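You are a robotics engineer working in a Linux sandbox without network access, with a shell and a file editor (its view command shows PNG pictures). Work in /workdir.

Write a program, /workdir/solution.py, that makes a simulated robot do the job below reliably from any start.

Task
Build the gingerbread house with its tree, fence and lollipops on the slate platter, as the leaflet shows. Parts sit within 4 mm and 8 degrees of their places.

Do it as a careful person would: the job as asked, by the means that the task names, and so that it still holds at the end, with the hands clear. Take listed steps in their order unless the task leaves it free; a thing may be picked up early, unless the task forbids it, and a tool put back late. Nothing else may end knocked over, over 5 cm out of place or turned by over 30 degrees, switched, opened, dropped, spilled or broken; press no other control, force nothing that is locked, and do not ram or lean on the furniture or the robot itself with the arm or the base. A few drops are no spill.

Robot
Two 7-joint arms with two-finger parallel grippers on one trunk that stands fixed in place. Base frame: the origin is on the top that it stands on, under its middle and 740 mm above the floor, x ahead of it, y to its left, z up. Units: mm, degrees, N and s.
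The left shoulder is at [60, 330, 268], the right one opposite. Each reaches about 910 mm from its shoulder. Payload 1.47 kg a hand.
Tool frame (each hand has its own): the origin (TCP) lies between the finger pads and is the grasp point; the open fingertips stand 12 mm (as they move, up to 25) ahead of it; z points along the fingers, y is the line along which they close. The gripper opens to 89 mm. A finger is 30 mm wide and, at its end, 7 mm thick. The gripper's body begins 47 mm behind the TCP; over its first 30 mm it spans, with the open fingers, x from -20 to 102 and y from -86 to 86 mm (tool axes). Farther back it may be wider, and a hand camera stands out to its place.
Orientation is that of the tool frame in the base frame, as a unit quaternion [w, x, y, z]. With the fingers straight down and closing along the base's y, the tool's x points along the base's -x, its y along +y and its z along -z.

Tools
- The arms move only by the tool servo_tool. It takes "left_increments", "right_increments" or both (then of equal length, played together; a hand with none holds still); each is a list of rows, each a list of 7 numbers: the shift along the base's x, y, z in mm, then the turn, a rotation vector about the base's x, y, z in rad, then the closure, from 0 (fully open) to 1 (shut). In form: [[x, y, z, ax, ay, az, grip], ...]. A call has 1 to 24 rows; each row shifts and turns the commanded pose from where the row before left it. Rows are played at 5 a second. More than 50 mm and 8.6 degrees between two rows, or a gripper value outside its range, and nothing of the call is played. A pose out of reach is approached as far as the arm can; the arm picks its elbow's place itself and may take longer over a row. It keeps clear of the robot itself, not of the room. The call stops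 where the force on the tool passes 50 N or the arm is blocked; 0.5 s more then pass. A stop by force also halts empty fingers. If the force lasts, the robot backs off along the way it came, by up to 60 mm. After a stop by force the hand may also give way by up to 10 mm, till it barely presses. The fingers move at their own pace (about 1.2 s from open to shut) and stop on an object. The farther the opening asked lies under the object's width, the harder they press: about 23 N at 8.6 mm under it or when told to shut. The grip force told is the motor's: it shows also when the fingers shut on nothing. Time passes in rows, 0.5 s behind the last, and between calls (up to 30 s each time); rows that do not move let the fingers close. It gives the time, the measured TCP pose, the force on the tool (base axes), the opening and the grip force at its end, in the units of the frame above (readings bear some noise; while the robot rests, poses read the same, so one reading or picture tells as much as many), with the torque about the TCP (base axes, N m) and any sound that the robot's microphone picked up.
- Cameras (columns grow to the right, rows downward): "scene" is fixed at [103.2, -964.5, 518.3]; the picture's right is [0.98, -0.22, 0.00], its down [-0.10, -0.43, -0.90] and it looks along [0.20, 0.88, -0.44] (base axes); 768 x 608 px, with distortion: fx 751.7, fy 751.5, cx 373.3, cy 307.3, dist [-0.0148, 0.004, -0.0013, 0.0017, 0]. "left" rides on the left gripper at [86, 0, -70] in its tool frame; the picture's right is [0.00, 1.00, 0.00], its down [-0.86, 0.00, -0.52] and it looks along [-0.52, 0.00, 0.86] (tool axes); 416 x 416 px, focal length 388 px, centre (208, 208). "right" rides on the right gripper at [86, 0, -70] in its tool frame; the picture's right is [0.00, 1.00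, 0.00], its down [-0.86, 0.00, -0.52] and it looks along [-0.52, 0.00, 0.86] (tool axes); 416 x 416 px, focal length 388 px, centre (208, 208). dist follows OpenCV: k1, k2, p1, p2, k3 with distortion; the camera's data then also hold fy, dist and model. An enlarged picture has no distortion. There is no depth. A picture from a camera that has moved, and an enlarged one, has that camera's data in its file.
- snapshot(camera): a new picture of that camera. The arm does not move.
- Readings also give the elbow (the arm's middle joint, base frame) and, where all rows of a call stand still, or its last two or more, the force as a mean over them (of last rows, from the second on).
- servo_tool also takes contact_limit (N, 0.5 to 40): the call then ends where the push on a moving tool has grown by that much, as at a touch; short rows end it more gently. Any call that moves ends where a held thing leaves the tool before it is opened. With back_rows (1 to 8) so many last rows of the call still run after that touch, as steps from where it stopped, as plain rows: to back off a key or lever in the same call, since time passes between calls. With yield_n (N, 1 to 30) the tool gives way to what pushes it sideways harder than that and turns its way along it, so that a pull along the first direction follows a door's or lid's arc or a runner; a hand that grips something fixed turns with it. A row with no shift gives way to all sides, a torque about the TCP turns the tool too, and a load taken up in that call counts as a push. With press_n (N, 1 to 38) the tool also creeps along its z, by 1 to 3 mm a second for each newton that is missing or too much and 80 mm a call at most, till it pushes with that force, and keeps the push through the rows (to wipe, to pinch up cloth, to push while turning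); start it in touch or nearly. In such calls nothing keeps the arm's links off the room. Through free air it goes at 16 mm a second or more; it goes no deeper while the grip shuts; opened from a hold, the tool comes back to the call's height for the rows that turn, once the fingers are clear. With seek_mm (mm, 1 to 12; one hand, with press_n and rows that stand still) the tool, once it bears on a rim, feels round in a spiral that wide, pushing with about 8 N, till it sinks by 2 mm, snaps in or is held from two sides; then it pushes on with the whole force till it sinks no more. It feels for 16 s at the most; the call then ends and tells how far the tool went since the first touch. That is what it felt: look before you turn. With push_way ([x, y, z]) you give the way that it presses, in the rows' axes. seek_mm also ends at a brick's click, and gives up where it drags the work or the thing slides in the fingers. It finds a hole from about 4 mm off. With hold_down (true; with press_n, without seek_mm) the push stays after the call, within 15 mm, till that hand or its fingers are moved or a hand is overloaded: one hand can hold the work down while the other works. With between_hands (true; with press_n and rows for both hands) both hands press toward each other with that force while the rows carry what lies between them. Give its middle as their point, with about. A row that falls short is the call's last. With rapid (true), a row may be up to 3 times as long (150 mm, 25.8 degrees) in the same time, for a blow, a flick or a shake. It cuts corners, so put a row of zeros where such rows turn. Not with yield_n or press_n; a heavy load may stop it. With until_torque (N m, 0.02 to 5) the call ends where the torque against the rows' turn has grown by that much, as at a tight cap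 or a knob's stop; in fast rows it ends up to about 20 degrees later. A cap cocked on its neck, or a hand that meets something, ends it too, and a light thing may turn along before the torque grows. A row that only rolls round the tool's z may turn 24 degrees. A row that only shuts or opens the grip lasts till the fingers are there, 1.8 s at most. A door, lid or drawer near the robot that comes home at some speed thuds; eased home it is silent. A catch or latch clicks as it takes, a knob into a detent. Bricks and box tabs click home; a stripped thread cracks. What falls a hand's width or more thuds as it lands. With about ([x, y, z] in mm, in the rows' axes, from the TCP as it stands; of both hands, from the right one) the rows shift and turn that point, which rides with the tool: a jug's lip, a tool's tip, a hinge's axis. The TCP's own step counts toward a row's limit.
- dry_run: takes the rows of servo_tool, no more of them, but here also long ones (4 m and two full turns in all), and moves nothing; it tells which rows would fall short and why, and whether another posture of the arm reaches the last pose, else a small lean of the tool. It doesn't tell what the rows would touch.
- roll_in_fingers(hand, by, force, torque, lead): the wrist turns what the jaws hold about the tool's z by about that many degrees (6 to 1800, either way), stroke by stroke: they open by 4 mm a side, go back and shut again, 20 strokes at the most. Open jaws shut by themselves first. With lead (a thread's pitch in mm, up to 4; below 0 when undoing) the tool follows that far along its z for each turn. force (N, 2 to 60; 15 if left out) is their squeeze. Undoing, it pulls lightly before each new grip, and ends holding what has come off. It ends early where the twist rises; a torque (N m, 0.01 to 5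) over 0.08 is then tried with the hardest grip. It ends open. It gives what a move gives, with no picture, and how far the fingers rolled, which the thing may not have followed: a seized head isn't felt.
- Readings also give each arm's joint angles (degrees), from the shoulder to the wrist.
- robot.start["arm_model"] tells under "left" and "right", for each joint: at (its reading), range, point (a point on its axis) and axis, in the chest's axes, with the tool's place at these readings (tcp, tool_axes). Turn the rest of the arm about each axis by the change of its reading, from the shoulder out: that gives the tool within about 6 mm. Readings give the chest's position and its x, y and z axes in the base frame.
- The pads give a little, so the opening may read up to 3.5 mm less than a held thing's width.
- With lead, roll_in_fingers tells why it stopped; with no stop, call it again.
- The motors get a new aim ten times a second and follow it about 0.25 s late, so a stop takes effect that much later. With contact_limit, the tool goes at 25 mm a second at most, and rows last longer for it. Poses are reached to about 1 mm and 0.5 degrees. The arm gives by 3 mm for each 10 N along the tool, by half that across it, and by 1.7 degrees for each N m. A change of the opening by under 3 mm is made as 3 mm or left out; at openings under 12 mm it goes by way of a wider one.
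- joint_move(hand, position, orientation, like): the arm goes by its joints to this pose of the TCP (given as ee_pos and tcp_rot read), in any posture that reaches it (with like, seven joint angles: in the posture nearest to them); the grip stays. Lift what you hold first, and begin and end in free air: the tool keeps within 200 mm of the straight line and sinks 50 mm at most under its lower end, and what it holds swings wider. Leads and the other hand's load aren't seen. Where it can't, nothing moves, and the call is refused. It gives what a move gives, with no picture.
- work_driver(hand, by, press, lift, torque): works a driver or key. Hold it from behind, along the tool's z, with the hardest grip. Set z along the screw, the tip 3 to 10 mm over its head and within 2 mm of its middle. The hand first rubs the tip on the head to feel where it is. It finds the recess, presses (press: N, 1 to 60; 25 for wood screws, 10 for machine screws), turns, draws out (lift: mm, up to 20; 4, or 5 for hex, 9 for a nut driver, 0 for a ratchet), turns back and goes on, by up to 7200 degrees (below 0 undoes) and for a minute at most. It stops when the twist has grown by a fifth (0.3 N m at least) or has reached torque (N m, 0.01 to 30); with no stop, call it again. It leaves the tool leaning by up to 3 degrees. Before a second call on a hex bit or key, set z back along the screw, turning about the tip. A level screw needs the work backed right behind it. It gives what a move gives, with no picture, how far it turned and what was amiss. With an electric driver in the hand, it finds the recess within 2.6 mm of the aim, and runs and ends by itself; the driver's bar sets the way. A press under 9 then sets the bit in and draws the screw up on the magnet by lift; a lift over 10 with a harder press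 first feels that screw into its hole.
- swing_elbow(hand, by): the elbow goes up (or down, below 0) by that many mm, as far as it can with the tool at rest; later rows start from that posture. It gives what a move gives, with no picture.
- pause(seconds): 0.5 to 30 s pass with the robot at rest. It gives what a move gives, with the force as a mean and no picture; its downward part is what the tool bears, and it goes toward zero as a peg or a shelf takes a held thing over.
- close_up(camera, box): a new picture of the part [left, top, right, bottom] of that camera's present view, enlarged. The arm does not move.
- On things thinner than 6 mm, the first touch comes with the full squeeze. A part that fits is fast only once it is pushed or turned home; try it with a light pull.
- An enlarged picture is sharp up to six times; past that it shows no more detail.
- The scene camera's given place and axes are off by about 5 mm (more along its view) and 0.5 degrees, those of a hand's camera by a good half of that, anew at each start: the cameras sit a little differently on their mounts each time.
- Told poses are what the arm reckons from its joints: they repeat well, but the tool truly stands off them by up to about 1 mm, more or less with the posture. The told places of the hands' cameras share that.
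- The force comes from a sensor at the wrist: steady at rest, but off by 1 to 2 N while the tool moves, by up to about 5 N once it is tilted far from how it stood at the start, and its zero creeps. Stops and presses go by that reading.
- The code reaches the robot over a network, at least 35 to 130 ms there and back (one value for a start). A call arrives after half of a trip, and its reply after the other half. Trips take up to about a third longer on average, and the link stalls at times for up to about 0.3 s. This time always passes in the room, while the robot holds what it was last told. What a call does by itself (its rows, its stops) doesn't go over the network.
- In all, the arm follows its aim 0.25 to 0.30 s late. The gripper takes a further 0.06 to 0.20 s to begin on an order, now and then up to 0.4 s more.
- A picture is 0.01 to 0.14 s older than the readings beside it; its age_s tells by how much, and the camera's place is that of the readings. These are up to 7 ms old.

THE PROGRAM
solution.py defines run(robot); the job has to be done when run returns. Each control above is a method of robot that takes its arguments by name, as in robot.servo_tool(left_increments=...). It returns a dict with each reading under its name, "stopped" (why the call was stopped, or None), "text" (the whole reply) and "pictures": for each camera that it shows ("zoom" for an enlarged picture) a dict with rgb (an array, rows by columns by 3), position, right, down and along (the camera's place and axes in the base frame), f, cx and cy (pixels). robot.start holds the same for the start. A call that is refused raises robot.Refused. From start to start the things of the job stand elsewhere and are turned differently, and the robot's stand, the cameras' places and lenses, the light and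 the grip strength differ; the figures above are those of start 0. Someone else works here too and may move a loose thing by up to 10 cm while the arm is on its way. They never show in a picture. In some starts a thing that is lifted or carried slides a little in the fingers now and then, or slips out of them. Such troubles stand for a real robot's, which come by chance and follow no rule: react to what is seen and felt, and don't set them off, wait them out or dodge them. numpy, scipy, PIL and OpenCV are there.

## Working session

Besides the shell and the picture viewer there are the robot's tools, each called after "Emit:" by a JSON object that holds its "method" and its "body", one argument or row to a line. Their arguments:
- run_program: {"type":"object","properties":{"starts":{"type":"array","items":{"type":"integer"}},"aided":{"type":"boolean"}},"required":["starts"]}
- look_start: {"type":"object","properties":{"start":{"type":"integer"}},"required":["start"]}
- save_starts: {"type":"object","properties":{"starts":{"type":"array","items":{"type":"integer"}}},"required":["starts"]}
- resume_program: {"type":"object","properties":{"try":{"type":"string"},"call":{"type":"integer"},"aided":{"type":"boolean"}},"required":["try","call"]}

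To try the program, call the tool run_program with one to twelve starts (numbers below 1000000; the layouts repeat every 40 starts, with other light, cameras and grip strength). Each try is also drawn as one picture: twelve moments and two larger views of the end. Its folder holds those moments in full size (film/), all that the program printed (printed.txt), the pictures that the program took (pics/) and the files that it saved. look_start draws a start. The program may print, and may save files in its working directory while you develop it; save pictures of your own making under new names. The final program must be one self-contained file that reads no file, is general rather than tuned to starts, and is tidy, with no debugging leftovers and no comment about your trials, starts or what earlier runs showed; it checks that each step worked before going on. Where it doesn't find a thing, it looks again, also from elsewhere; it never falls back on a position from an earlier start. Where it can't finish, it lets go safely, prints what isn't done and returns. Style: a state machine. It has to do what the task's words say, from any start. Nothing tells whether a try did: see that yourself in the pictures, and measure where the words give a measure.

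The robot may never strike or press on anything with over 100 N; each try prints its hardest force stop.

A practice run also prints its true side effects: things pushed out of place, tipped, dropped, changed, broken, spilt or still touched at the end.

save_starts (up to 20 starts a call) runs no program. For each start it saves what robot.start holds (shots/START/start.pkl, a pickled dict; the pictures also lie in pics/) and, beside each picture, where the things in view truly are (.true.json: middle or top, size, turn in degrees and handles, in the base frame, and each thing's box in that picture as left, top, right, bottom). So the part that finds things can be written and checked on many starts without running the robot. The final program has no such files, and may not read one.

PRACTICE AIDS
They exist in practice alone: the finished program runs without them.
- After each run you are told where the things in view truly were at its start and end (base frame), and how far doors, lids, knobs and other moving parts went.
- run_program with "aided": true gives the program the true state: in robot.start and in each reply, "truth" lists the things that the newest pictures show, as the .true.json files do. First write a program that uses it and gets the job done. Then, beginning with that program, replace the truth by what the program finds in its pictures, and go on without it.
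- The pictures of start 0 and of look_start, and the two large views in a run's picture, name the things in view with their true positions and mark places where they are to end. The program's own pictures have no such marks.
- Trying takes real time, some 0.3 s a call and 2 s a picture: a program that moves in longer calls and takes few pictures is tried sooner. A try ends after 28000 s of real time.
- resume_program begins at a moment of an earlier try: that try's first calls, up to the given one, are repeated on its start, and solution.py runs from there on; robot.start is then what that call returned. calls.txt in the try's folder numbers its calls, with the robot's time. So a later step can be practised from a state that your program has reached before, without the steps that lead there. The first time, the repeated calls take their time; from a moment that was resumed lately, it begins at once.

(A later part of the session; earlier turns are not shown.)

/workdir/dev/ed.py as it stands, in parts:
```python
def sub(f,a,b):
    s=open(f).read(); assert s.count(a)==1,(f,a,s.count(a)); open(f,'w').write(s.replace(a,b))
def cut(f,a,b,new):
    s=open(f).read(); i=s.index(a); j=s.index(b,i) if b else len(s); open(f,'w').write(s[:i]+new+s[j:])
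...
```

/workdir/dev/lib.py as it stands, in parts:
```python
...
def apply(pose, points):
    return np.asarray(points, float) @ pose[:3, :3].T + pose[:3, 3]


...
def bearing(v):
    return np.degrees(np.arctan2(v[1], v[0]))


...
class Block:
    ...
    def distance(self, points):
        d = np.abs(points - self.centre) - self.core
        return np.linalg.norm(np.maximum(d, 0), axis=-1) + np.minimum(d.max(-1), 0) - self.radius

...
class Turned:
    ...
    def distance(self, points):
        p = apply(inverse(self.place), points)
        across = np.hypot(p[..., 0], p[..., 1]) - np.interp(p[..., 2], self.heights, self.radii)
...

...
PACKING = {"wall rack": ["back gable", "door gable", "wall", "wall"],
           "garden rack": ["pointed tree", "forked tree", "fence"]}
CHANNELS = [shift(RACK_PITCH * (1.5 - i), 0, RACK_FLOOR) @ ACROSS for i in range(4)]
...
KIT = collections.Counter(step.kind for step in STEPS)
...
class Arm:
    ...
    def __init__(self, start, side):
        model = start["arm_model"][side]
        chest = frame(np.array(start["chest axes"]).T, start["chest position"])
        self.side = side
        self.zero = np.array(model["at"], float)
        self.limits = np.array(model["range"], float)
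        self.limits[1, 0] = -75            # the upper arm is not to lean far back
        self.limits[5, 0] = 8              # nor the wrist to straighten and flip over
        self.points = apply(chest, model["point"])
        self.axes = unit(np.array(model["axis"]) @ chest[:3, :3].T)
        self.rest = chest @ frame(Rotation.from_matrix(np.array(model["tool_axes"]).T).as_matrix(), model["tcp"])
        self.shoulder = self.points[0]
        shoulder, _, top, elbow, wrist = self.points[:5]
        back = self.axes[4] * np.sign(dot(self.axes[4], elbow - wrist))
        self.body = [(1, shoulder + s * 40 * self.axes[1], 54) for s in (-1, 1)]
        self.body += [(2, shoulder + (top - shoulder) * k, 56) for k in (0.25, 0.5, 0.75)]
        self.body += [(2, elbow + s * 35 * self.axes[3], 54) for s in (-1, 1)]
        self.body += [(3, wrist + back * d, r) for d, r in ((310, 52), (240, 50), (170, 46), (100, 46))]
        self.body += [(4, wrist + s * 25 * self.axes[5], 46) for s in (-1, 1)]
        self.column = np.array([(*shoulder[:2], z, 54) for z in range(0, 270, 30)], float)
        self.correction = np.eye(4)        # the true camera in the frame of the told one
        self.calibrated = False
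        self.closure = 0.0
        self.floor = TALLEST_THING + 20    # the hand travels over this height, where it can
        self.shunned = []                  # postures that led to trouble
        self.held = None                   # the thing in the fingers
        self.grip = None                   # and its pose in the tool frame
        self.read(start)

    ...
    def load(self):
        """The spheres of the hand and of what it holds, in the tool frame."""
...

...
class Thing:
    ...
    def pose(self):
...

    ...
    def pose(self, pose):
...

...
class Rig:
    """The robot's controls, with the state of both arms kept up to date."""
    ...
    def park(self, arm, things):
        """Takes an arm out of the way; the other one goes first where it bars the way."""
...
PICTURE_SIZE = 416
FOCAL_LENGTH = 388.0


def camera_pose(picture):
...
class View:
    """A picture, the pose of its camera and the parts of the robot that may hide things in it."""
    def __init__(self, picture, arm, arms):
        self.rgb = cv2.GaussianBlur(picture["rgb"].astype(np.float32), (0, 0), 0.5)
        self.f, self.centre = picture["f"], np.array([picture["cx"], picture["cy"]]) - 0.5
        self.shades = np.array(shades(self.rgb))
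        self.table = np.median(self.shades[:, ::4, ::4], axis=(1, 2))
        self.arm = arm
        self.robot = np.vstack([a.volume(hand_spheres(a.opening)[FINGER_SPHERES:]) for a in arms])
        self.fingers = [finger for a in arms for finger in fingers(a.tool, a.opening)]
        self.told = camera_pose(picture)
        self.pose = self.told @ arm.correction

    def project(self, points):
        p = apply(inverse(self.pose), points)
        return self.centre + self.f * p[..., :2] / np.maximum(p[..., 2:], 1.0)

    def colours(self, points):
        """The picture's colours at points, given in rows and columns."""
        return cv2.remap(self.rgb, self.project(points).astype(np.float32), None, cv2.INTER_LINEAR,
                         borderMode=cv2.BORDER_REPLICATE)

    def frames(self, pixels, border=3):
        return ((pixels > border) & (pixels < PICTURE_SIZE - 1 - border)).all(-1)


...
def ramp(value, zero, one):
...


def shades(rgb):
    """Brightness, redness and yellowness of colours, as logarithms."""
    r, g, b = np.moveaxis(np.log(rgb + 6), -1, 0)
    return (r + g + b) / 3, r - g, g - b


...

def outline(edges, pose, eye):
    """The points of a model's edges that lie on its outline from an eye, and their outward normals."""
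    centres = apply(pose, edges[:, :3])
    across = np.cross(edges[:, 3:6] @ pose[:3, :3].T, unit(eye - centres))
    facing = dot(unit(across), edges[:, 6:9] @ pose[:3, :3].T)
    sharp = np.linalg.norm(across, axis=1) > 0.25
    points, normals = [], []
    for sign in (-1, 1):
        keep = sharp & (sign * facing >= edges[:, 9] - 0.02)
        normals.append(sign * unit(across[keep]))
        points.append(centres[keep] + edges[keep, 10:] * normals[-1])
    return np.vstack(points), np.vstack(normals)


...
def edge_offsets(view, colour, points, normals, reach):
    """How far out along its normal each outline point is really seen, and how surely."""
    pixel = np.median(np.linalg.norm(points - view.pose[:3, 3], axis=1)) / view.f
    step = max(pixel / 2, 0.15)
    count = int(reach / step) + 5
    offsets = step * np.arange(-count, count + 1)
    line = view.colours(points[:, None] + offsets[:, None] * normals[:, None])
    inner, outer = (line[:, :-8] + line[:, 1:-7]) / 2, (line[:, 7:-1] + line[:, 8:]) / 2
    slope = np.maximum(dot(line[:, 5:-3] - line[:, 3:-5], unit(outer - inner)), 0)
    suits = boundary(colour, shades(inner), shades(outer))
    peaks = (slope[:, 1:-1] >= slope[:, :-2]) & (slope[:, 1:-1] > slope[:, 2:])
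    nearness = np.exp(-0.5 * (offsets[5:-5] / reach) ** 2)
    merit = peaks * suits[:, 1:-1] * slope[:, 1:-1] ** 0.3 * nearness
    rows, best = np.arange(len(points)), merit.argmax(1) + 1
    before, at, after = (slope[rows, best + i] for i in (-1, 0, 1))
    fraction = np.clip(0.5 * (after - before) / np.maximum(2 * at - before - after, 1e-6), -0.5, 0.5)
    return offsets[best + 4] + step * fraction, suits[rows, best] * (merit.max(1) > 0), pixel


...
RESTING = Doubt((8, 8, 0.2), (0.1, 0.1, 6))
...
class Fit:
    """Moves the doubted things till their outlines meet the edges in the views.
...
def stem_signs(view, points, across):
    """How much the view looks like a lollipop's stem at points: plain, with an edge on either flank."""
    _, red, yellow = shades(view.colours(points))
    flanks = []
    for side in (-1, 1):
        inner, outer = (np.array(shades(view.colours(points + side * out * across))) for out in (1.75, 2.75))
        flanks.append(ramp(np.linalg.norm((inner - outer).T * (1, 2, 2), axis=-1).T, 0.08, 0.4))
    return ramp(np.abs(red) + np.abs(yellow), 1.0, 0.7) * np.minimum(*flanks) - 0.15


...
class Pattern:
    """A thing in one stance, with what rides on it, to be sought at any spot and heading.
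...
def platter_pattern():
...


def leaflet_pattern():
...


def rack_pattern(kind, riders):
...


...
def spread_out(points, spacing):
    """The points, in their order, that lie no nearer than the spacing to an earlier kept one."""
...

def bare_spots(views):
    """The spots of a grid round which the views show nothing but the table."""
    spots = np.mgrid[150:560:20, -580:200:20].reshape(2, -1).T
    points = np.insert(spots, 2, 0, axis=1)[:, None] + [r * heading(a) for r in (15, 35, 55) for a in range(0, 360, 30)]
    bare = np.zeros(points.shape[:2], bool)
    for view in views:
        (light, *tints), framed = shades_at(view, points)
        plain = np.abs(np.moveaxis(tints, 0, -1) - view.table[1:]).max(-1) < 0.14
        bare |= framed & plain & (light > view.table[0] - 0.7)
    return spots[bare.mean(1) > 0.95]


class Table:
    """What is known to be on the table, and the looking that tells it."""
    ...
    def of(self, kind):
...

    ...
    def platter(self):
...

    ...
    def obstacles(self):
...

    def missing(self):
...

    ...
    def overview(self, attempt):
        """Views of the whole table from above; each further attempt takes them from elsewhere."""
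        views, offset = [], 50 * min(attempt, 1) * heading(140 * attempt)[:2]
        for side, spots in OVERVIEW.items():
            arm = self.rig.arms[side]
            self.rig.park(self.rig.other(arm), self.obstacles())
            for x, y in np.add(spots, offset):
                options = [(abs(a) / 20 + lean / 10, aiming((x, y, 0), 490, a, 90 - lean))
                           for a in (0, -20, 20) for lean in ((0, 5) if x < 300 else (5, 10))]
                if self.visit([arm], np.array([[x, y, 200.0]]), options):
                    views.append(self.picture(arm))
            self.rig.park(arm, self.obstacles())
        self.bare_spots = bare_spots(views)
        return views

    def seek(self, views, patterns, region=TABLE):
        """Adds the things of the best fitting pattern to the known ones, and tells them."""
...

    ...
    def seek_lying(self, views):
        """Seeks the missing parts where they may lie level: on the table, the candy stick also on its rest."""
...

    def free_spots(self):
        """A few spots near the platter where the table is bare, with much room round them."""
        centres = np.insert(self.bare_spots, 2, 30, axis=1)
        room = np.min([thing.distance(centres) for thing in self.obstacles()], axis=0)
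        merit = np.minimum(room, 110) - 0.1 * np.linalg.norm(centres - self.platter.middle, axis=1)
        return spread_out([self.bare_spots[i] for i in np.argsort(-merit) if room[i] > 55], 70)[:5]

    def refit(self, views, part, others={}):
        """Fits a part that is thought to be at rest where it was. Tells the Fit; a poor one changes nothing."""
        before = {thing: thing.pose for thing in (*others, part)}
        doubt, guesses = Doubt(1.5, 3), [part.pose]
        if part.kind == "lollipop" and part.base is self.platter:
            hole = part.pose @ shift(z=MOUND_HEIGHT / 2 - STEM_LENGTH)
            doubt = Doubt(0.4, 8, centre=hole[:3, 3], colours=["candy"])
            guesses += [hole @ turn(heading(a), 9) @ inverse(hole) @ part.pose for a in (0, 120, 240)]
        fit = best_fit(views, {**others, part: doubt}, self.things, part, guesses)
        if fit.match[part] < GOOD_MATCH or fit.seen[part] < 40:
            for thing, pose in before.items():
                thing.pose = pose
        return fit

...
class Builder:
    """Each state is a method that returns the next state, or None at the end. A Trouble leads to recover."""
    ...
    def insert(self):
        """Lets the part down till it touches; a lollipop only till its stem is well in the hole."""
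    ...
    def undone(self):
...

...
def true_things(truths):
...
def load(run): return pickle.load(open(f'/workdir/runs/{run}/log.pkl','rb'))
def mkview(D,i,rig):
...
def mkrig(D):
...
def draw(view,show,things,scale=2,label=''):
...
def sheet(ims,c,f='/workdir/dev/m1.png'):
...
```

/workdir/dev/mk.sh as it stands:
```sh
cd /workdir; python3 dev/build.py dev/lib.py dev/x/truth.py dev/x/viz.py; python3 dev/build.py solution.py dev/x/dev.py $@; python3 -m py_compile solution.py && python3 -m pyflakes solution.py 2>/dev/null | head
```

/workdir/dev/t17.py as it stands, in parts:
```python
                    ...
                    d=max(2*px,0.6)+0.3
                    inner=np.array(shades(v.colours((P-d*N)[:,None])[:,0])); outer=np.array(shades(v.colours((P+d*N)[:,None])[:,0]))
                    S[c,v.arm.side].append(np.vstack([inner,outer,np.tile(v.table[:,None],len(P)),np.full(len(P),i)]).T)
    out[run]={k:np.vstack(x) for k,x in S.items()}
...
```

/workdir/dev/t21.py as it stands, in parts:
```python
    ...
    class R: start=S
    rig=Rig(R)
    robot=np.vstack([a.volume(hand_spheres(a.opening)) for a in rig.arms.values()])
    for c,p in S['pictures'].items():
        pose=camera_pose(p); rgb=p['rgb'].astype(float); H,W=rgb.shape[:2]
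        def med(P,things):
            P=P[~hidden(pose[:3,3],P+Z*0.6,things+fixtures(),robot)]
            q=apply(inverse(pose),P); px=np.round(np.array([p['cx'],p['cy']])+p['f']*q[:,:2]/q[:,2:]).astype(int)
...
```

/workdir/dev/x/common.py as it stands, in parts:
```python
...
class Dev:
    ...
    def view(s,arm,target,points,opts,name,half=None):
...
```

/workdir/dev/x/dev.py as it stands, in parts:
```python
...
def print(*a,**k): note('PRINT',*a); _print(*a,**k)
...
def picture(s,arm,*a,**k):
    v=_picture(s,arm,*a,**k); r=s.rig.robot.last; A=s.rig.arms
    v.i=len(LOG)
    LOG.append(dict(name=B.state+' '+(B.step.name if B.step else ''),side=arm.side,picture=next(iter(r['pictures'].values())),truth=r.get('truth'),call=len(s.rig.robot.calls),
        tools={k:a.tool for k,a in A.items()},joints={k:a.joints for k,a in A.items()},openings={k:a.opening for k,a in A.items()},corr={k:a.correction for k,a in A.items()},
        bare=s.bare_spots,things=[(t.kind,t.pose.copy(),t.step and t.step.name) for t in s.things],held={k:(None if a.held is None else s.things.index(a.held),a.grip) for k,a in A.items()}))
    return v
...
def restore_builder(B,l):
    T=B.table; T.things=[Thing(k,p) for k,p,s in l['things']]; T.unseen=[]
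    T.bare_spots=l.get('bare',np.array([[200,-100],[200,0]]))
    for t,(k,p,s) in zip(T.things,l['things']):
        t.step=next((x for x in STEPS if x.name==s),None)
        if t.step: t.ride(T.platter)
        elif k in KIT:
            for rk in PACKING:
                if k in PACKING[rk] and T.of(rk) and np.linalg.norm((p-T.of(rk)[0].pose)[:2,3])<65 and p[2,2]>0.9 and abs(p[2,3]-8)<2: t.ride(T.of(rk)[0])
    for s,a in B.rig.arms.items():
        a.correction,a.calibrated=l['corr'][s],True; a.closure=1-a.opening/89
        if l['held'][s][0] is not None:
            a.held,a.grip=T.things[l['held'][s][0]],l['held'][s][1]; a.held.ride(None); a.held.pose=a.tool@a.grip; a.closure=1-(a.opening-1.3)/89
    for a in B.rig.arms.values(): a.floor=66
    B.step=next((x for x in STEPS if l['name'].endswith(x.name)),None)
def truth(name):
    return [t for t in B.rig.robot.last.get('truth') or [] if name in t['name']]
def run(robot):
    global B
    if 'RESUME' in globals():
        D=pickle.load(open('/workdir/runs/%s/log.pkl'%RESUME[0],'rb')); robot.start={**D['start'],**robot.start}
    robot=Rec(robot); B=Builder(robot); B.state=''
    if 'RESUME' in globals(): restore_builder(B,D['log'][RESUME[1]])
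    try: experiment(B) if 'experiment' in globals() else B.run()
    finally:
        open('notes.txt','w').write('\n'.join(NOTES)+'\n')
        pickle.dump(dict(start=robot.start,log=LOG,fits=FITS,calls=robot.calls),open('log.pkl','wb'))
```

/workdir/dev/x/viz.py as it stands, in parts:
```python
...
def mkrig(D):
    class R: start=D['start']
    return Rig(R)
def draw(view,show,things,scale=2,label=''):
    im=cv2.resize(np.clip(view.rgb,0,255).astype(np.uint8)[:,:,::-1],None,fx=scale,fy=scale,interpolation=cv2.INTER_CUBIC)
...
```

```bash
cd /workdir/dev; sed -i 's/inner=np.array(shades(v.colours((P-d\*N)\[:,None\])\[:,0\])); outer=np.array(shades(v.colours((P+d\*N)\[:,None\])\[:,0\]))/inner=v.colours((P-d*N)[:,None])[:,0].T; outer=v.colours((P+d*N)[:,None])[:,0].T/; s/np.tile(v.table\[:,None\],len(P))/np.tile(np.median(v.rgb,(0,1))[:,None],len(P))/' t17.py; python3 t17.py; cat > t23.py <<'E'
from lib import *
O=pickle.load(open('shades.pkl','rb'))
def sh(rgb):
    r,g,b=np.moveaxis(np.log((rgb+6)/(330-rgb)),-1,0); return np.array([(r+g+b)/3,r-g,g-b])
data={}
for run,S in O.items():
    for side in('left','right'):
        A=S['icing',side]; o=sh(A[:,3:6]); dark=o[0]<np.median(o[0])+0.1
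        cast=np.array([0,*np.median(o[1:,dark],1)])
        A=S['slate',side]; i=sh(A[:,:3])
        print(run,side,'slate top',cast[1:],'slate edge',np.median(i[1:],1),'table',np.median(sh(A[:,3:6])[1:],1)-cast[1:],'icing',np.median(sh(S['icing',side][:,:3])[1:],1)-cast[1:],'bisc',np.median(sh(S['biscuit',side][:,:3])[1:],1)-cast[1:])
        for (c,s),A in S.items():
            if s==side: data.setdefault(c,[]).append((run[-7:]+side[0],sh(A[:,:3])-cast[:,None],sh(A[:,3:6])-cast[:,None],shades(A[:,:3]),shades(A[:,3:6])))
pickle.dump(data,open('shades2.pkl','wb'))
for c,L in data.items():
    I=np.hstack([l[1] for l in L]); Oo=np.hstack([l[2] for l in L]); q=[3,10,25,50,75,90,97]
    print(c,I.shape[1]); print('  red',np.percentile(I[1],q),'yel',np.percentile(I[2],q)); print('  dl ',np.percentile(I[0]-Oo[0],q),'dr ',np.percentile(I[1]-Oo[1],q),'\n  dr+dy',np.percentile(I[1]-Oo[1]+I[2]-Oo[2],q))
E
python3 t23.py
```

```text
019_start0 left slate top [0.03 0.01] slate edge [0.05 0.03] table [0.22 0.38] icing [0.03 0.1 ] bisc [0.91 1.02]
019_start0 right slate top [ 0.05 -0.  ] slate edge [ 0.05 -0.  ] table [0.2  0.34] icing [0.03 0.07] bisc [0.9  1.04]
019_start10 left slate top [-0.01 -0.14] slate edge [-0.03 -0.15] table [0.15 0.31] icing [0.   0.08] bisc [0.8  0.86]
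019_start10 right slate top [ 0.05 -0.16] slate edge [ 0.03 -0.15] table [0.21 0.38] icing [0.05 0.13] bisc [0.88 1.  ]
019_start3 left slate top [0.18 0.06] slate edge [0.15 0.03] table [0.2  0.38] icing [0.02 0.11] bisc [0.9  0.98]
019_start3 right slate top [0.17 0.04] slate edge [0.14 0.03] table [0.16 0.34] icing [-0.02  0.07] bisc [0.83 0.98]
019_start4 left slate top [0.14 0.13] slate edge [0.14 0.15] table [0.2  0.37] icing [0.02 0.1 ] bisc [0.93 1.03]
019_start4 right slate top [0.16 0.12] slate edge [0.14 0.09] table [0.2  0.34] icing [0.04 0.08] bisc [0.89 1.02]
025_start1 left slate top [ 0.06 -0.09] slate edge [ 0.08 -0.06] table [0.21 0.39] icing [0.03 0.12] bisc [0.86 0.98]
025_start1 right slate top [ 0.05 -0.08] slate edge [ 0.04 -0.08] table [0.21 0.37] icing [0.01 0.1 ] bisc [0.87 1.01]
025_start10 left slate top [-0.   -0.08] slate edge [-0.04 -0.17] table [0.15 0.26] icing [-0.    0.03] bisc [0.8  0.86]
025_start10 right slate top [ 0.04 -0.16] slate edge [ 0.02 -0.16] table [0.23 0.4 ] icing [0.04 0.12] bisc [0.88 1.01]
025_start2 left slate top [0.11 0.05] slate edge [0.11 0.04] table [0.22 0.36] icing [0.03 0.09] bisc [0.88 0.94]
025_start2 right slate top [ 0.   -0.02] slate edge [-0.   -0.04] table [0.23 0.37] icing [-0.    0.06] bisc [0.92 1.08]
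025_start4 left slate top [0.15 0.13] slate edge [0.12 0.11] table [0.19 0.35] icing [0.03 0.1 ] bisc [0.89 0.98]
025_start4 right slate top [0.19 0.13] slate edge [0.16 0.12] table [0.18 0.32] icing [0.02 0.08] bisc [0.88 1.05]
032_start16 left slate top [0.13 0.11] slate edge [0.11 0.1 ] table [0.24 0.4 ] icing [0.04 0.13] bisc [0.97 1.04]
032_start16 right slate top [0.13 0.09] slate edge [0.15 0.13] table [0.22 0.36] icing [0.03 0.09] bisc [0.93 1.01]
032_start2 left slate top [0.1  0.04] slate edge [0.11 0.04] table [0.23 0.37] icing [0.04 0.1 ] bisc [0.89 0.98]
032_start2 right slate top [ 0.02 -0.02] slate edge [ 0.02 -0.03] table [0.2  0.36] icing [0.01 0.08] bisc [0.87 1.05]
032_start22 left slate top [0.08 0.07] slate edge [0.09 0.08] table [0.17 0.33] icing [0.01 0.06] bisc [0.86 0.95]
032_start22 right slate top [-0.12 -0.02] slate edge [-0.1  -0.03] table [0.22 0.4 ] icing [-0.02  0.03] bisc [0.96 1.06]
032_start29 left slate top [0.22 0.13] slate edge [0.21 0.15] table [0.16 0.33] icing [0.02 0.09] bisc [0.88 1.06]
032_start29 right slate top [0.1  0.07] slate edge [0.12 0.11] table [0.2  0.37] icing [0.03 0.12] bisc [0.94 1.15]
slate 217110
  red [-0.1  -0.07 -0.05 -0.01  0.05  0.13  0.45] yel [-0.11 -0.08 -0.05 -0.    0.08  0.19  0.41]
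  dl  [-2.19 -1.73 -1.45 -1.16 -0.88 -0.59 -0.14] dr  [-0.3  -0.27 -0.24 -0.2  -0.14 -0.07  0.15] 
  dr+dy [-0.74 -0.69 -0.63 -0.55 -0.42 -0.25  0.13]
icing 213578
  red [-0.09 -0.04 -0.01  0.02  0.07  0.14  0.44] yel [0.   0.02 0.06 0.09 0.13 0.17 0.3 ]
  dl  [-0.23  0.72  1.56  2.19  2.64  3.08  3.64] dr  [-0.83 -0.48 -0.04  0.03  0.08  0.13  0.27] 
  dr+dy [-1.47 -0.66 -0.    0.12  0.21  0.29  0.51]
biscuit 119122
  red [0.28 0.64 0.81 0.89 0.96 1.02 1.1 ] yel [0.17 0.5  0.83 1.01 1.13 1.24 1.36]
  dl  [-2.24 -1.66 -1.13 -0.28  0.6   1.32  2.  ] dr  [-0.03  0.18  0.44  0.65  0.81  0.92  1.04] 
  dr+dy [-0.01  0.39  0.88  1.33  1.7   1.94  2.13]
gumdrop 4379
  red [-1.24 -1.17 -1.08 -0.93 -0.57 -0.31  0.02] yel [0.1  0.31 0.74 1.24 1.44 1.56 1.66]
  dl  [-1.67 -1.1  -0.56 -0.02  0.43  0.82  1.21] dr  [-1.96 -1.82 -1.67 -1.27 -0.64 -0.27 -0.06] 
  dr+dy [-1.84 -1.65 -1.41 -0.97 -0.28  0.03  0.25]
white 22885
  red [-0.04 -0.01  0.03  0.09  0.23  0.62  1.76] yel [0.03 0.06 0.09 0.14 0.21 0.32 0.52]
  dl  [-1.5  -0.72 -0.01  0.8   1.76  2.15  2.64] dr  [-2.07 -1.44 -0.68 -0.14  0.04  0.3   1.02] 
  dr+dy [-2.12 -1.77 -1.15 -0.35  0.05  0.38  0.84]
candy 30485
  red [0.08 0.43 1.02 1.45 1.69 1.95 2.22] yel [-0.    0.07  0.15  0.37  0.65  0.8   0.94]
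  dl  [-2.53 -1.91 -1.35 -0.5   0.57  1.52  2.23] dr  [-0.4   0.03  0.58  1.12  1.39  1.69  2.04] 
  dr+dy [-0.94 -0.19  0.45  1.28  1.74  2.08  2.35]
wood 71457
  red [0.25 0.32 0.38 0.43 0.48 0.52 0.59] yel [0.42 0.51 0.58 0.64 0.72 0.83 1.04]
  dl  [-1.91 -1.15 -0.62 -0.28 -0.03  0.21  0.55] dr  [0.02 0.08 0.13 0.18 0.23 0.29 0.37] 
  dr+dy [0.07 0.17 0.28 0.39 0.51 0.68 1.03]
```

```bash
cd /workdir/dev; cat > t24.py <<'E'
from lib import *
O=pickle.load(open('shades.pkl','rb'))
def sh(rgb):
    r,g,b=np.moveaxis(np.log((rgb+6)/(330-rgb)),-1,0); return np.array([(r+g+b)/3,r-g,g-b])
G=np.insert(np.mgrid[100:300:10,-300:300:10].reshape(2,-1).T,2,0,axis=1)
for run,S in O.items():
    D=load(run); rig=mkrig(D)
    for side in('left','right'):
        A=S['icing',side]; M=np.array([np.median(sh(A[A[:,-1]==i,:3])[1:],1) for i in np.unique(A[:,-1]) if (A[:,-1]==i).sum()>30])
        C=[]
        for i in range(6):
            v=mkview(D,i,rig)
            if v.arm.side==side: C.append(sh(v.colours(G[v.frames(v.project(G))][None])[0]))
        c=np.median(np.hstack(C)[1:],1)-(0.2,0.36)
        print(run,side,'icing per view minus table cast: red',np.percentile(M[:,0]-c[0],[0,10,50,90,100]),'yel',np.percentile(M[:,1]-c[1],[0,10,50,90,100]),c)
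E
python3 t24.py
```

```text
019_start0 left icing per view minus table cast: red [-0.03 -0.01  0.02  0.06  0.12] yel [-0.    0.01  0.04  0.08  0.13] [0.05 0.07]
019_start0 right icing per view minus table cast: red [-0.02 -0.    0.04  0.09  0.18] yel [0.03 0.04 0.07 0.11 0.16] [0.06 0.01]
019_start10 left icing per view minus table cast: red [-0.01 -0.    0.04  0.1   0.21] yel [0.07 0.08 0.11 0.14 0.19] [-0.04 -0.17]
019_start10 right icing per view minus table cast: red [-0.03 -0.01  0.01  0.04  0.1 ] yel [0.01 0.03 0.07 0.08 0.1 ] [ 0.09 -0.1 ]
019_start3 left icing per view minus table cast: red [-0.06 -0.05 -0.01  0.04  0.06] yel [0.01 0.02 0.05 0.08 0.09] [0.22 0.12]
019_start3 right icing per view minus table cast: red [-0.04 -0.    0.03  0.08  0.18] yel [0.04 0.05 0.06 0.1  0.18] [0.14 0.05]
019_start4 left icing per view minus table cast: red [-0.02  0.01  0.03  0.06  0.1 ] yel [0.02 0.03 0.06 0.09 0.11] [0.14 0.17]
019_start4 right icing per view minus table cast: red [-0.02  0.02  0.05  0.07  0.15] yel [0.02 0.06 0.08 0.1  0.13] [0.16 0.13]
025_start1 left icing per view minus table cast: red [-0.07 -0.02  0.02  0.07  0.17] yel [-0.01  0.05  0.07  0.11  0.15] [ 0.08 -0.04]
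025_start1 right icing per view minus table cast: red [-0.05 -0.05  0.    0.1   0.15] yel [0.02 0.03 0.05 0.1  0.12] [ 0.07 -0.03]
025_start10 left icing per view minus table cast: red [0.01 0.03 0.05 0.16 0.27] yel [0.1  0.12 0.13 0.17 0.24] [-0.04 -0.17]
025_start10 right icing per view minus table cast: red [-0.07 -0.06 -0.01  0.05  0.07] yel [-0.03 -0.    0.05  0.08  0.1 ] [ 0.08 -0.1 ]
025_start2 left icing per view minus table cast: red [-0.01 -0.01  0.01  0.02  0.03] yel [0.07 0.07 0.09 0.1  0.1 ] [0.13 0.06]
025_start2 right icing per view minus table cast: red [-0.04 -0.03 -0.02 -0.01 -0.01] yel [0.04 0.04 0.05 0.05 0.05] [ 0.03 -0.  ]
025_start4 left icing per view minus table cast: red [-0.01  0.03  0.06  0.09  0.23] yel [0.02 0.04 0.06 0.09 0.14] [0.13 0.17]
025_start4 right icing per view minus table cast: red [-0.04  0.    0.03  0.06  0.13] yel [0.01 0.04 0.06 0.09 0.13] [0.18 0.15]
032_start16 left icing per view minus table cast: red [-0.01  0.01  0.03  0.06  0.09] yel [-0.    0.02  0.04  0.06  0.1 ] [0.15 0.2 ]
032_start16 right icing per view minus table cast: red [-0.05 -0.02  0.02  0.08  0.18] yel [0.01 0.03 0.06 0.09 0.12] [0.15 0.13]
032_start2 left icing per view minus table cast: red [-0.01 -0.01  0.02  0.05  0.07] yel [0.04 0.06 0.08 0.11 0.12] [0.13 0.06]
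032_start2 right icing per view minus table cast: red [-0.04 -0.01  0.02  0.09  0.16] yel [0.01 0.05 0.07 0.1  0.13] [ 0.03 -0.  ]
032_start22 left icing per view minus table cast: red [-0.04 -0.01  0.03  0.08  0.11] yel [0.02 0.06 0.09 0.11 0.12] [0.07 0.05]
032_start22 right icing per view minus table cast: red [-0.17 -0.14 -0.02  0.07  0.09] yel [-0.09 -0.06 -0.05  0.03  0.06] [-0.11  0.06]
032_start29 left icing per view minus table cast: red [-0.06 -0.02  0.02  0.05  0.06] yel [-0.02  0.01  0.05  0.08  0.11] [0.24 0.18]
032_start29 right icing per view minus table cast: red [-0.01  0.04  0.08  0.11  0.15] yel [0.11 0.13 0.15 0.19 0.21] [0.07 0.04]
```

```bash
cd /workdir/dev; cp -r src src_bak3; cat > e5.py <<'E'
from ed import *
cut(F,'def shades(rgb):','def outline(edges','''def shades(rgb, cast=(0, 0, 0)):
    """Brightness, redness and yellowness of colours, with the camera's tone curve and colour cast undone."""
    r, g, b = np.moveaxis(np.log((rgb + 6) / (330 - rgb)), -1, 0)
    return np.array([(r + g + b) / 3 - cast[0], r - g - cast[1], g - b - cast[2]])


def boundary(colour, inner, outer):
    """How well two shades, just inside and just outside an outline, suit a thing of this colour."""
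    (light, red, yellow), (light_out, red_out, yellow_out) = inner, outer
    lighter, warmer = light - light_out, red + yellow - red_out - yellow_out
    if colour == "biscuit":
        return ramp(red, 0.55, 0.78) * ramp(red - red_out, 0.1, 0.42)
    if colour == "candy":
        return ramp(red, 0.6, 0.95) * ramp(red - yellow, 0.1, 0.4) * ramp(red - yellow - red_out + yellow_out, 0.15, 0.5)
    if colour == "wood":
        return ramp(red, 0.2, 0.35) * ramp(red, 1.25, 1.0) * ramp(warmer, 0.05, 0.28)
    if colour == "gumdrop":
        return ramp(red, -0.2, -0.5) * ramp(red_out - red, 0.12, 0.5)
    if colour == "slate":
        return ramp(red + yellow, 0.55, 0.25) * ramp(-lighter, 0.3, 0.9) * ramp(-warmer, 0.05, 0.25)
    tint = np.abs(red) + np.abs(yellow)
    on_dark = ramp(tint, 0.65, 0.35) * ramp(lighter, 0.2, 0.8)
    on_wood = ramp(tint, 0.65, 0.35) * ramp(-warmer, 0.08, 0.28) * ramp(lighter, -1.5, -0.8)
    shaded = 0.8 * ramp(tint, 0.95, 0.7) * ramp(-lighter, 0.13, 0.4) * ramp(-lighter, 2.6, 1.9)
    return {"icing": on_dark, "paper": on_wood, "white": np.max([on_dark, on_wood, shaded], axis=0)}[colour]


''')
sub(F,'boundary(colour, shades(inner), shades(outer))','boundary(colour, shades(inner, view.arm.cast), shades(outer, view.arm.cast))')
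sub(F,'shades(view.colours(points))','shades(view.colours(points), view.arm.cast)')
sub(F,'(np.array(shades(view.colours(points + side * out * across))) for out','(shades(view.colours(points + side * out * across)) for out')
sub(F,'axis=-1).T, 0.08, 0.4))','axis=-1).T, 0.1, 0.5))')
sub(F,'np.abs(yellow), 1.0, 0.7)','np.abs(yellow), 1.15, 0.85)')
sub(V,'''        self.shades = np.array(shades(self.rgb))
        self.table = np.median(self.shades[:, ::4, ::4], axis=(1, 2))
        self.arm = arm
''','''        self.arm = arm
''')
sub(V,'''        self.pose = self.told @ arm.correction

''','''        self.pose = self.told @ arm.correction

    @functools.cached_property
    def shades(self):
        return shades(self.rgb, self.arm.cast)

    @functools.cached_property
    def table(self):
        """The shade of the bare table."""
        return np.array([np.median(self.shades[0, ::4, ::4]), *TABLE_TINT])

''')
sub(V,'FOCAL_LENGTH = 388.0\n','FOCAL_LENGTH = 388.0\nTABLE_TINT = (0.2, 0.36)\n')
sub(A,'''        self.calibrated = False
''','''        self.calibrated = False
        self.cast = np.zeros(3)            # what the camera and the light add to all shades
''')
sub(T,'''def bare_spots(views):''','''def colour_cast(views):
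    """How much redder and yellower than it is a camera's views show the table between the arms."""
    points = np.insert(np.mgrid[100:300:10, -300:300:10].reshape(2, -1).T, 2, 0, axis=1)
    seen = [shades(view.colours(points[None])[0, view.frames(view.project(points))]) for view in views]
    return np.array([0, *(np.median(np.hstack(seen)[1:], axis=1) - TABLE_TINT)])


def bare_spots(views):''')
sub(T,'''.max(-1) < 0.14
        bare |= framed & plain & (light > view.table[0] - 0.7)''','''.max(-1) < 0.17
        bare |= framed & plain & (light > view.table[0] - 1.0)''')
sub(T,'''            self.rig.park(arm, self.obstacles())
        self.bare_spots''','''            self.rig.park(arm, self.obstacles())
            if not arm.calibrated:
                arm.cast = colour_cast([view for view in views if view.arm is arm])
        self.bare_spots''')
E
python3 e5.py; head -20 src/01_geom.py; cat ed.py; sed -n 1,60p src/04_scene.py
```

```text
"""Builds the gingerbread house, tree, fence and lollipops on the slate platter.

Every thing has a solid model. The models are fitted to the hand cameras' pictures to learn
where things are, and they keep the arms clear of those things. A state machine takes the
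parts in the leaflet's order: find, pick, carry, line up, insert, check.
Lengths are in mm, angles in degrees, poses are 4 x 4 matrices in the base frame.
"""
import collections
import itertools

import cv2
import numpy as np
from scipy.spatial.transform import Rotation

# ----------------------------------------------------------------------------- geometry

X, Y, Z = np.eye(3)


def unit(v):
def sub(f,a,b):
    s=open(f).read(); assert s.count(a)==1,(f,a,s.count(a)); open(f,'w').write(s.replace(a,b))
def cut(f,a,b,new):
    s=open(f).read(); i=s.index(a); j=s.index(b,i) if b else len(s); open(f,'w').write(s[:i]+new+s[j:])
import glob
G,P,A,S,R,V,F,N,L,T,M=sorted(glob.glob('/workdir/dev/src/*.py')); DEV='/workdir/dev/x/dev.py'
# ----------------------------------------------------------------------------- the room


class Thing:
    """Something on the table, with the pose it was last seen at. It moves with its base, if it has one."""

    def __init__(self, kind, pose, base=None):
        self.kind, self.model, self.base = kind, MODELS[kind], base
        self.pose = pose
        self.step = None    # the step that it serves, once it is in its place

    @property
    def pose(self):
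        return self.offset if self.base is None else self.base.pose @ self.offset

    @pose.setter
    def pose(self, pose):
        self.offset = pose if self.base is None else inverse(self.base.pose) @ pose

    def ride(self, base):
        pose, self.base = self.pose, base
        self.pose = pose

    @property
    def middle(self):
        return apply(self.pose, (self.model.low + self.model.high) / 2)

    def distance(self, points):
        """Signed distance of points from the thing; from far away, that from its bounds."""
        p = apply(inverse(self.pose), points)
        d = np.linalg.norm(np.maximum(np.maximum(self.model.low - p, p - self.model.high), 0), axis=-1)
        near = d < 90
        if near.any():
            d[near] = self.model.distance(p[near])
        return d


def covered(part, things):
    """Whether a part that is in its place rests on this one."""
    points = apply(part.pose, np.vstack(list(part.model.edges.values()))[:, :3])
    path = np.vstack([points + height * Z for height in (4, 7, 12)])
    return any(thing.distance(path).min() < -1.5 for thing in things if thing.step and thing is not part)


def fingers(tool, opening):
    return [Thing("finger", tool @ turn(Z, a) @ shift(0, opening / 2, tip_reach(opening))) for a in (0, 180)]


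ROOM = {"x": (-150, 700), "y": (-800, 510), "z": (0, 900)}
TRAVEL_MARGIN = 20.0


def room_gap(spheres, things):
    """For each sphere, the gap to the table, the room's bounds and the things."""
    low, high = np.array(list(ROOM.values()), float).T
    centres = spheres[..., :3]
    d = np.minimum(centres - low, high - centres).min(-1)
    for thing in things:
        d = np.minimum(d, thing.distance(centres))
    return d - spheres[..., 3]
```

```bash
cd /workdir/dev; cat > e6.py <<'E'
from ed import *
sub(G,'import collections\n','import collections\nimport functools\n')
sub(T,'''            if not arm.calibrated:
                arm.cast = colour_cast([view for view in views if view.arm is arm])
''','''            own = [view for view in views if view.arm is arm]
            if own and not arm.calibrated:
                arm.cast = colour_cast(own)
''')
cut(T,'    def free_spots(self):','    def refit(','''    def free_spots(self):
        """A few bare spots near the platter with much room round them.

        They lie well between the things that stand on the table: beyond those, the floor may pass for it.
        """
        corners = np.vstack([apply(thing.pose, list(itertools.product(*zip(thing.model.low, thing.model.high))))
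                             for thing in self.things if thing.kind not in KIT])
        hull = cv2.convexHull(corners[corners[:, 2] < 5, :2].astype(np.float32))
        spots = np.array([spot for spot in self.bare_spots if cv2.pointPolygonTest(hull, spot.tolist(), True) > 40])
        centres = np.insert(spots.reshape(-1, 2), 2, 30, axis=1)
        room = np.min([thing.distance(centres) for thing in self.obstacles()], axis=0)
        merit = np.minimum(room, 110) - 0.1 * np.linalg.norm(centres - self.platter.middle, axis=1)
        return spread_out([spots[i] for i in np.argsort(-merit) if room[i] > 55], 70)[:5]

''')
sub(DEV,"corr={k:a.correction for k,a in A.items()},","corr={k:a.correction for k,a in A.items()},cast={k:a.cast for k,a in A.items()},")
sub(DEV,"a.correction,a.calibrated=l['corr'][s],True;","a.correction,a.calibrated=l['corr'][s],True; a.cast=l['cast'][s] if 'cast' in l else old_cast(B,s);")
sub(DEV,"def truth(name):","""def old_cast(B,side):
    vs=[View(l['picture'],B.rig.arms[side],B.rig.arms.values()) for l in B.D['log'][:6] if l['side']==side]
    return colour_cast(vs)
def truth(name):""")
sub(DEV,"if 'RESUME' in globals(): restore_builder","if 'RESUME' in globals(): B.D=D; restore_builder")
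sub('x/viz.py',"    return Rig(R)\n","""    rig=Rig(R)
    for s,a in rig.arms.items():
        vs=[View(l['picture'],a,rig.arms.values()) for l in D['log'][:6] if l['side']==s]
        if vs: a.cast=colour_cast(vs)
    return rig
""")
E
python3 e6.py; sh mk.sh; cat feas.py; cat x/survey.py | head -40; python3 - <<'E'
import pickle
D=pickle.load(open('/workdir/runs/008_start8/log.pkl','rb')); print(D.keys(), D['log'][0].keys(), [(l['name'],l['side']) for l in D['log']])
D=pickle.load(open('/workdir/runs/032_start2/log.pkl','rb')); print([(l['name'],l['side']) for l in D['log'][:20]])
E
```

```text
from lib import *
import json
def builder(n):
    class R: start=pickle.load(open(f'../shots/{n}/start.pkl','rb'))
    tr=[json.load(open(f)) for f in glob.glob(f'../shots/{n}/**/*.true.json',recursive=True)]
    tr=[t['things'] if isinstance(t,dict) else t for t in tr]
    for f in glob.glob(f'../runs/008_start{n}/log.pkl'): tr+=[l['truth'] for l in pickle.load(open(f,'rb'))['log']]
    B=Builder(R); T=B.table; T.unseen=[]; T.things+=true_things(tr)
    for t in T.of('candy stick'): T.things.append(Thing("stick rest", shift(*t.pose[:2, 3]) @ turn(Z, bearing(t.pose[:3, 2]))))
    S=np.mgrid[150:560:20,-580:200:20].reshape(2,-1).T; c=np.insert(S,2,5,axis=1)
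    T.bare_spots=S[(np.min([t.distance(c) for t in T.things],axis=0)>50)&(S[:,1]<T.platter.middle[1]+300)]
    for a in B.rig.arms.values(): a.floor=66
    return B
def upto(B,name):
    for st in STEPS:
        if st.name==name: B.step=st; return st
        c=[t for t in B.table.of(st.kind) if t.step is None]
        if c: c[0].pose=B.goal(st); c[0].step=st
if __name__=='__main__':
 for n in map(int,sys.argv[1:]):
  B=builder(n); things=B.table.things; out=[];t0=time.time()
  for st in STEPS:
    c=[t for t in things if t.kind==st.kind and t.step is None]; G=B.goal(st); B.step=st
    if not c: out.append('-'); things.append(Thing(st.kind,G)); things[-1].step=st; continue
    p=B.plan_step(); th=p.part if p else c[0]
    out.append('NONE%s'%th.pose[:2,3].round() if p is None else '%s%s%.1f'%('H' if p.then else '' if p.landing.ghost.base else 'R',p.arm.side[0],p.cost))
    th.pose=G; th.step=st
  print('%-3d'%n,*out,'%.0fs'%(time.time()-t0),flush=True)
import pickle, time
def run(robot):
    rig=Rig(robot)
    things=[Thing("trunk",np.eye(4)),Thing("leaflet",shift(420,-100,0)@turn(Y,36)),Thing("leaflet",shift(420,-400,0)@turn(Y,36))]
    log=[]
    def shoot(arm,name):
        rig.rest()
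        r=robot.snapshot(camera=arm.side)
        p=r['pictures'][arm.side]
        log.append(dict(name=name,side=arm.side,picture=p,truth=r.get('truth'),tools={s:a.tool for s,a in rig.arms.items()},joints={s:a.joints for s,a in rig.arms.items()},openings={s:a.opening for s,a in rig.arms.items()}))
        m=inverse(CAMERA_MOUNT)@inverse(arm.tool)@camera_pose(p)
        return m
    def go(arm,tool):
        q=arm.postures(tool); 
        if not len(q): print('unreachable'); return False
        g=arm_gap(arm,q,hand_spheres(89),things,rig.other_volume(arm))
        c=arm.awkwardness(q)+100*(g<5)
        rig.travel(arm,q[np.argmin(c)],things)
        return True
    for a in rig.arms.values(): rig.park(a,things)
    for side,spots in (("left",[(200,110),(440,90)]),("right",[(200,-190),(440,-200),(440,-500),(210,-520)])):
        arm=rig.arms[side]
        for x,y in spots:
            try:
                if go(arm,aiming((x,y,0),490,0,90 if x<300 else 85)):
                    m=shoot(arm,'survey')
                    print(side,x,y,m[:3,3].round(1),end=' | ')
            except Trouble as e: print(e)
        rig.park(arm,things)
    T={}
    for l in log:
        for t in l['truth']: T[(t['name'],tuple(t['centre']))]=t
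    P=[t for t in T.values() if t['name']=='slate platter'][0]
    L=[t for t in T.values() if t['name']=='gingerbread leaflet'][0]
    things=[things[0],Thing("leaflet",shift(*L['centre'][:2],0)@turn(Z,L['yaw']+90)@shift(-96)@turn(Y,36))]
    c=np.array([*P['centre'][:2],10.])
    for side,views in (("left",[(-10,75,300),(-70,60,300),(60,70,280)]),("right",[(10,75,300),(70,60,300),(-60,70,280)])):
        arm=rig.arms[side]
        for az,el,d in views:
            try:
dict_keys(['start', 'log']) dict_keys(['name', 'side', 'picture', 'truth', 'tools', 'joints', 'openings']) [('survey', 'left'), ('survey', 'left'), ('survey', 'right'), ('survey', 'right'), ('survey', 'right'), ('survey', 'right'), ('platter', 'left'), ('platter', 'left'), ('platter', 'left'), ('platter', 'right'), ('platter', 'right'), ('platter', 'right')]
[('survey ', 'left'), ('survey ', 'left'), ('survey ', 'right'), ('survey ', 'right'), ('survey ', 'right'), ('survey ', 'right'), ('survey ', 'left'), ('survey ', 'left'), ('survey ', 'right'), ('survey ', 'right'), ('survey ', 'left'), ('survey ', 'left'), ('survey ', 'right'), ('survey ', 'right'), ('approach right wall', 'right'), ('align right wall', 'right'), ('align right wall', 'left'), ('align right wall', 'right'), ('align right wall', 'left'), ('insert right wall', 'right')]
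```

```bash
cd /workdir/dev; cat > replay.py <<'E'
from lib import *
def one(run):
    D=load(run); B=Builder.__new__(Builder); rig=mkrig(D); T=Table(rig); t0=time.time()
    n=next((i for i,l in enumerate(D['log']) if not l['name'].startswith(('survey','platter'))),len(D['log'])); n=min(n,14)
    V=[mkview(D,i,rig) for i in range(n)]; views=V[:6]; out=[]
    ms={}
    _s=Pattern.settle
    def settle(s,*a):
        m,t=_s(s,*a); ms[t[0]]=m; return m,t
    Pattern.settle=settle
    T.seek(views,[platter_pattern()]); T.seek(views,[leaflet_pattern()]); T.unseen=[]
    views+=V[6:10] if n>12 else V[6:]
    Fit(views,{T.platter:RESTING},T.things,8.0,calibrate=True)
    for v in V[10:]: v.pose=v.told@v.arm.correction
    if n>12: views+=V[10:]
    for k in PACKING: T.seek(views,[rack_pattern(k,list(zip(PACKING[k],CHANNELS)))])
    T.seek_lying(views)
    Pattern.settle=_s
    TR=true_things([l['truth'] for l in D['log'][:n]])
    for t in T.things:
        if t not in ms: continue
        c=[x for x in TR if x.kind==t.kind]
        e=min([np.linalg.norm((x.pose-t.pose)[:2,3]) for x in c],default=-1)
        out.append('%s %.2f/%.0f'%(t.kind[:4],ms[t],e))
    T.bare_spots=bare_spots(V[:6])
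    print(run[-8:],' '.join(out),'MISSING %s'%dict(T.missing()) if T.missing() else '','spots',len(T.free_spots()),'%.0fs'%(time.time()-t0),flush=True)
    return T
if __name__=='__main__':
    for run in sys.argv[1:]: one(run)
E
(OMP_NUM_THREADS=1 python3 replay.py 008_start{8,12,13,14,18,26,29,1} > r1.txt 2>&1 &) ; OMP_NUM_THREADS=1 python3 replay.py 032_start{2,16,22,29} 025_start{1,4,10} 019_start{0,3} > r2.txt 2>&1; sleep 5; cat r1.txt r2.txt
```

```text
8_start8 plat 0.93/1 leaf 0.79/3 wall 0.81/2 gard 0.85/0 roof 0.98/1 roof 0.93/1 cand 0.81/1 loll 0.98/0 loll 0.91/2  spots 1 38s
_start12 plat 0.97/1 leaf 0.78/503 wall 0.87/2 gard 0.85/1 roof 0.98/1 roof 0.98/1 cand 0.77/1 loll 0.97/1 loll 0.96/1  spots 5 32s
_start13 plat 0.94/1 leaf 0.86/2 wall 0.78/3 gard 0.79/1 roof 0.98/1 roof 0.96/1 cand 0.85/2 loll 0.97/1 loll 0.94/1  spots 4 38s
_start14 plat 0.98/1 leaf 0.84/5 wall 0.83/2 gard 0.81/2 roof 0.95/1 roof 0.95/1 cand 0.77/1 loll 0.95/1 loll 0.84/1  spots 5 27s
_start18 plat 0.97/1 leaf 0.83/438 wall 0.85/2 gard 0.84/2 roof 0.99/1 roof 0.97/1 cand 0.80/1 loll 0.98/2 loll 0.97/13  spots 5 31s
_start26 plat 0.96/0 leaf 0.87/2 wall 0.83/1 gard 0.81/2 roof 0.98/1 roof 0.97/0 cand 0.78/1 loll 0.99/1 loll 0.87/1  spots 1 31s
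_start29 plat 0.95/1 leaf 0.87/1 wall 0.82/1 gard 0.80/1 roof 0.96/1 roof 0.95/1 cand 0.80/1 loll 0.95/31 loll 0.85/2  spots 2 33s
8_start1 plat 0.97/0 leaf 0.86/2 wall 0.80/2 gard 0.82/1 roof 0.98/1 roof 0.91/1 cand 0.84/1 loll 0.97/0 loll 0.96/0  spots 5 32s
2_start2 plat 0.95/1 leaf 0.79/3 wall 0.85/1 gard 0.85/0 roof 0.97/1 roof 0.96/0 cand 0.79/1 loll 0.98/1 loll 0.98/1  spots 1 48s
_start16 plat 0.97/0 leaf 0.88/1 wall 0.87/1 gard 0.82/1 roof 0.99/0 roof 0.97/0 cand 0.85/1 loll 0.90/2 loll 0.85/1  spots 4 44s
_start22 plat 0.97/1 leaf 0.72/492 wall 0.84/1 gard 0.85/3 roof 0.93/2 roof 0.91/0 cand 0.75/1 loll 0.97/2 loll 0.96/1  spots 5 42s
_start29 plat 0.96/1 leaf 0.88/0 wall 0.82/1 gard 0.82/1 roof 0.97/0 roof 0.95/1 cand 0.77/1 loll 0.95/31 loll 0.85/2  spots 2 40s
5_start1 plat 0.97/0 leaf 0.87/2 wall 0.83/3 gard 0.84/1 roof 0.98/1 roof 0.91/1 cand 0.85/0 loll 0.99/0 loll 0.95/0  spots 5 43s
5_start4 plat 0.96/0 leaf 0.92/2 wall 0.88/1 gard 0.86/1 roof 0.98/1 roof 0.98/0 cand 0.77/1 loll 0.95/0 loll 0.94/31  spots 5 44s
_start10 plat 0.95/1 leaf 0.89/3 wall 0.83/2 gard 0.84/3 roof 0.97/0 roof 0.94/0 cand 0.87/0 loll 0.96/1 loll 0.95/1  spots 5 36s
9_start0 plat 0.97/0 leaf 0.87/2 wall 0.80/3 gard 0.80/1 roof 0.95/1 roof 0.94/1 cand 0.77/1 loll 0.90/2 loll 0.87/1  spots 5 37s
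9_start3 plat 0.97/0 leaf 0.91/5 wall 0.80/2 gard 0.80/2 roof 0.98/1 roof 0.96/1 cand 0.79/1 loll 0.95/1 loll 0.94/1  spots 3 37s
```

```bash
cd /workdir/dev; cat > t25.py <<'E'
from lib import *
import json
for n in range(30):
    T=true_things([json.load(open(f'../shots/{n}/pics/000_{c}.true.json'))['things'] for c in('scene','left','right')])
    p=[t for t in T if t.kind=='platter']; l=[t for t in T if t.kind=='leaflet']
    if p and l: print(n,p[0].pose[:2,3],round(bearing(p[0].pose[:3,0])),(l[0].pose-p[0].pose)[:2,3].round(),round(bearing(l[0].pose[:3,1])-90),end=' | ' if n%3<2 else '\n')
E
python3 t25.py; cat > t26.py <<'E'
from replay import *
T=one(sys.argv[1]); D=load(sys.argv[1]); rig=T.rig
print(T.of('leaflet')[0].pose)
sheet([draw(mkview(D,i,rig),T.of('leaflet'),T.things,1) for i in range(6)],3)
E
python3 t26.py 008_start12
```

```text
0 [ 383. -109.] 0 [147.  11.] 4 | 1 [ 398. -120.] 0 [142.  30.] -2 | 2 [310. -47.] -1 [174.  70.] -2
3 [ 404. -117.] -9 [126.  18.] 1 | 4 [ 370. -110.] 0 [162.  45.] 0 | 6 [ 368. -122.] 2 [180. -23.] -1 | 7 [ 393. -111.] -4 [130. -38.] 3 | 8 [336. -62.] -11 [127.   9.] 1
9 [311. -57.] 0 [187.  13.] 2 | 11 [329. -47.] -1 [135.  71.] -4
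13 [ 370. -110.] 0 [129.   9.] -1 | 14 [ 402. -317.] 2 [122.  34.] 3
15 [ 369. -112.] -3 [128.  81.] -2 | 16 [ 362. -122.] -3 [152.  40.] -4 | 17 [ 367. -115.] 1 [180. -89.] 1
19 [341. -68.] -6 [138. 131.] -4 | 20 [ 370. -110.] 0 [184.  -7.] 0
24 [398. -47.] 2 [107.  17.] 0 | 25 [310. -41.] 0 [149.  33.] 1 | 26 [313. -60.] 1 [178. -38.] 1
27 [ 407. -112.] 1 [127.  61.] 3 | 28 [ 373. -305.] 9 [155.  52.] -6 | 29 [341. -68.] 6 [156.  20.] -1
_start12 plat 0.97/1 leaf 0.78/503 wall 0.87/2 gard 0.85/1 roof 0.98/1 roof 0.98/1 cand 0.77/1 loll 0.97/1 loll 0.96/1  spots 5 29s
[[  -0.      1.     -0.    276.01]
 [  -0.81   -0.     -0.59 -670.67]
 [  -0.59    0.      0.81   -0.  ]
 [   0.      0.      0.      1.  ]]
```

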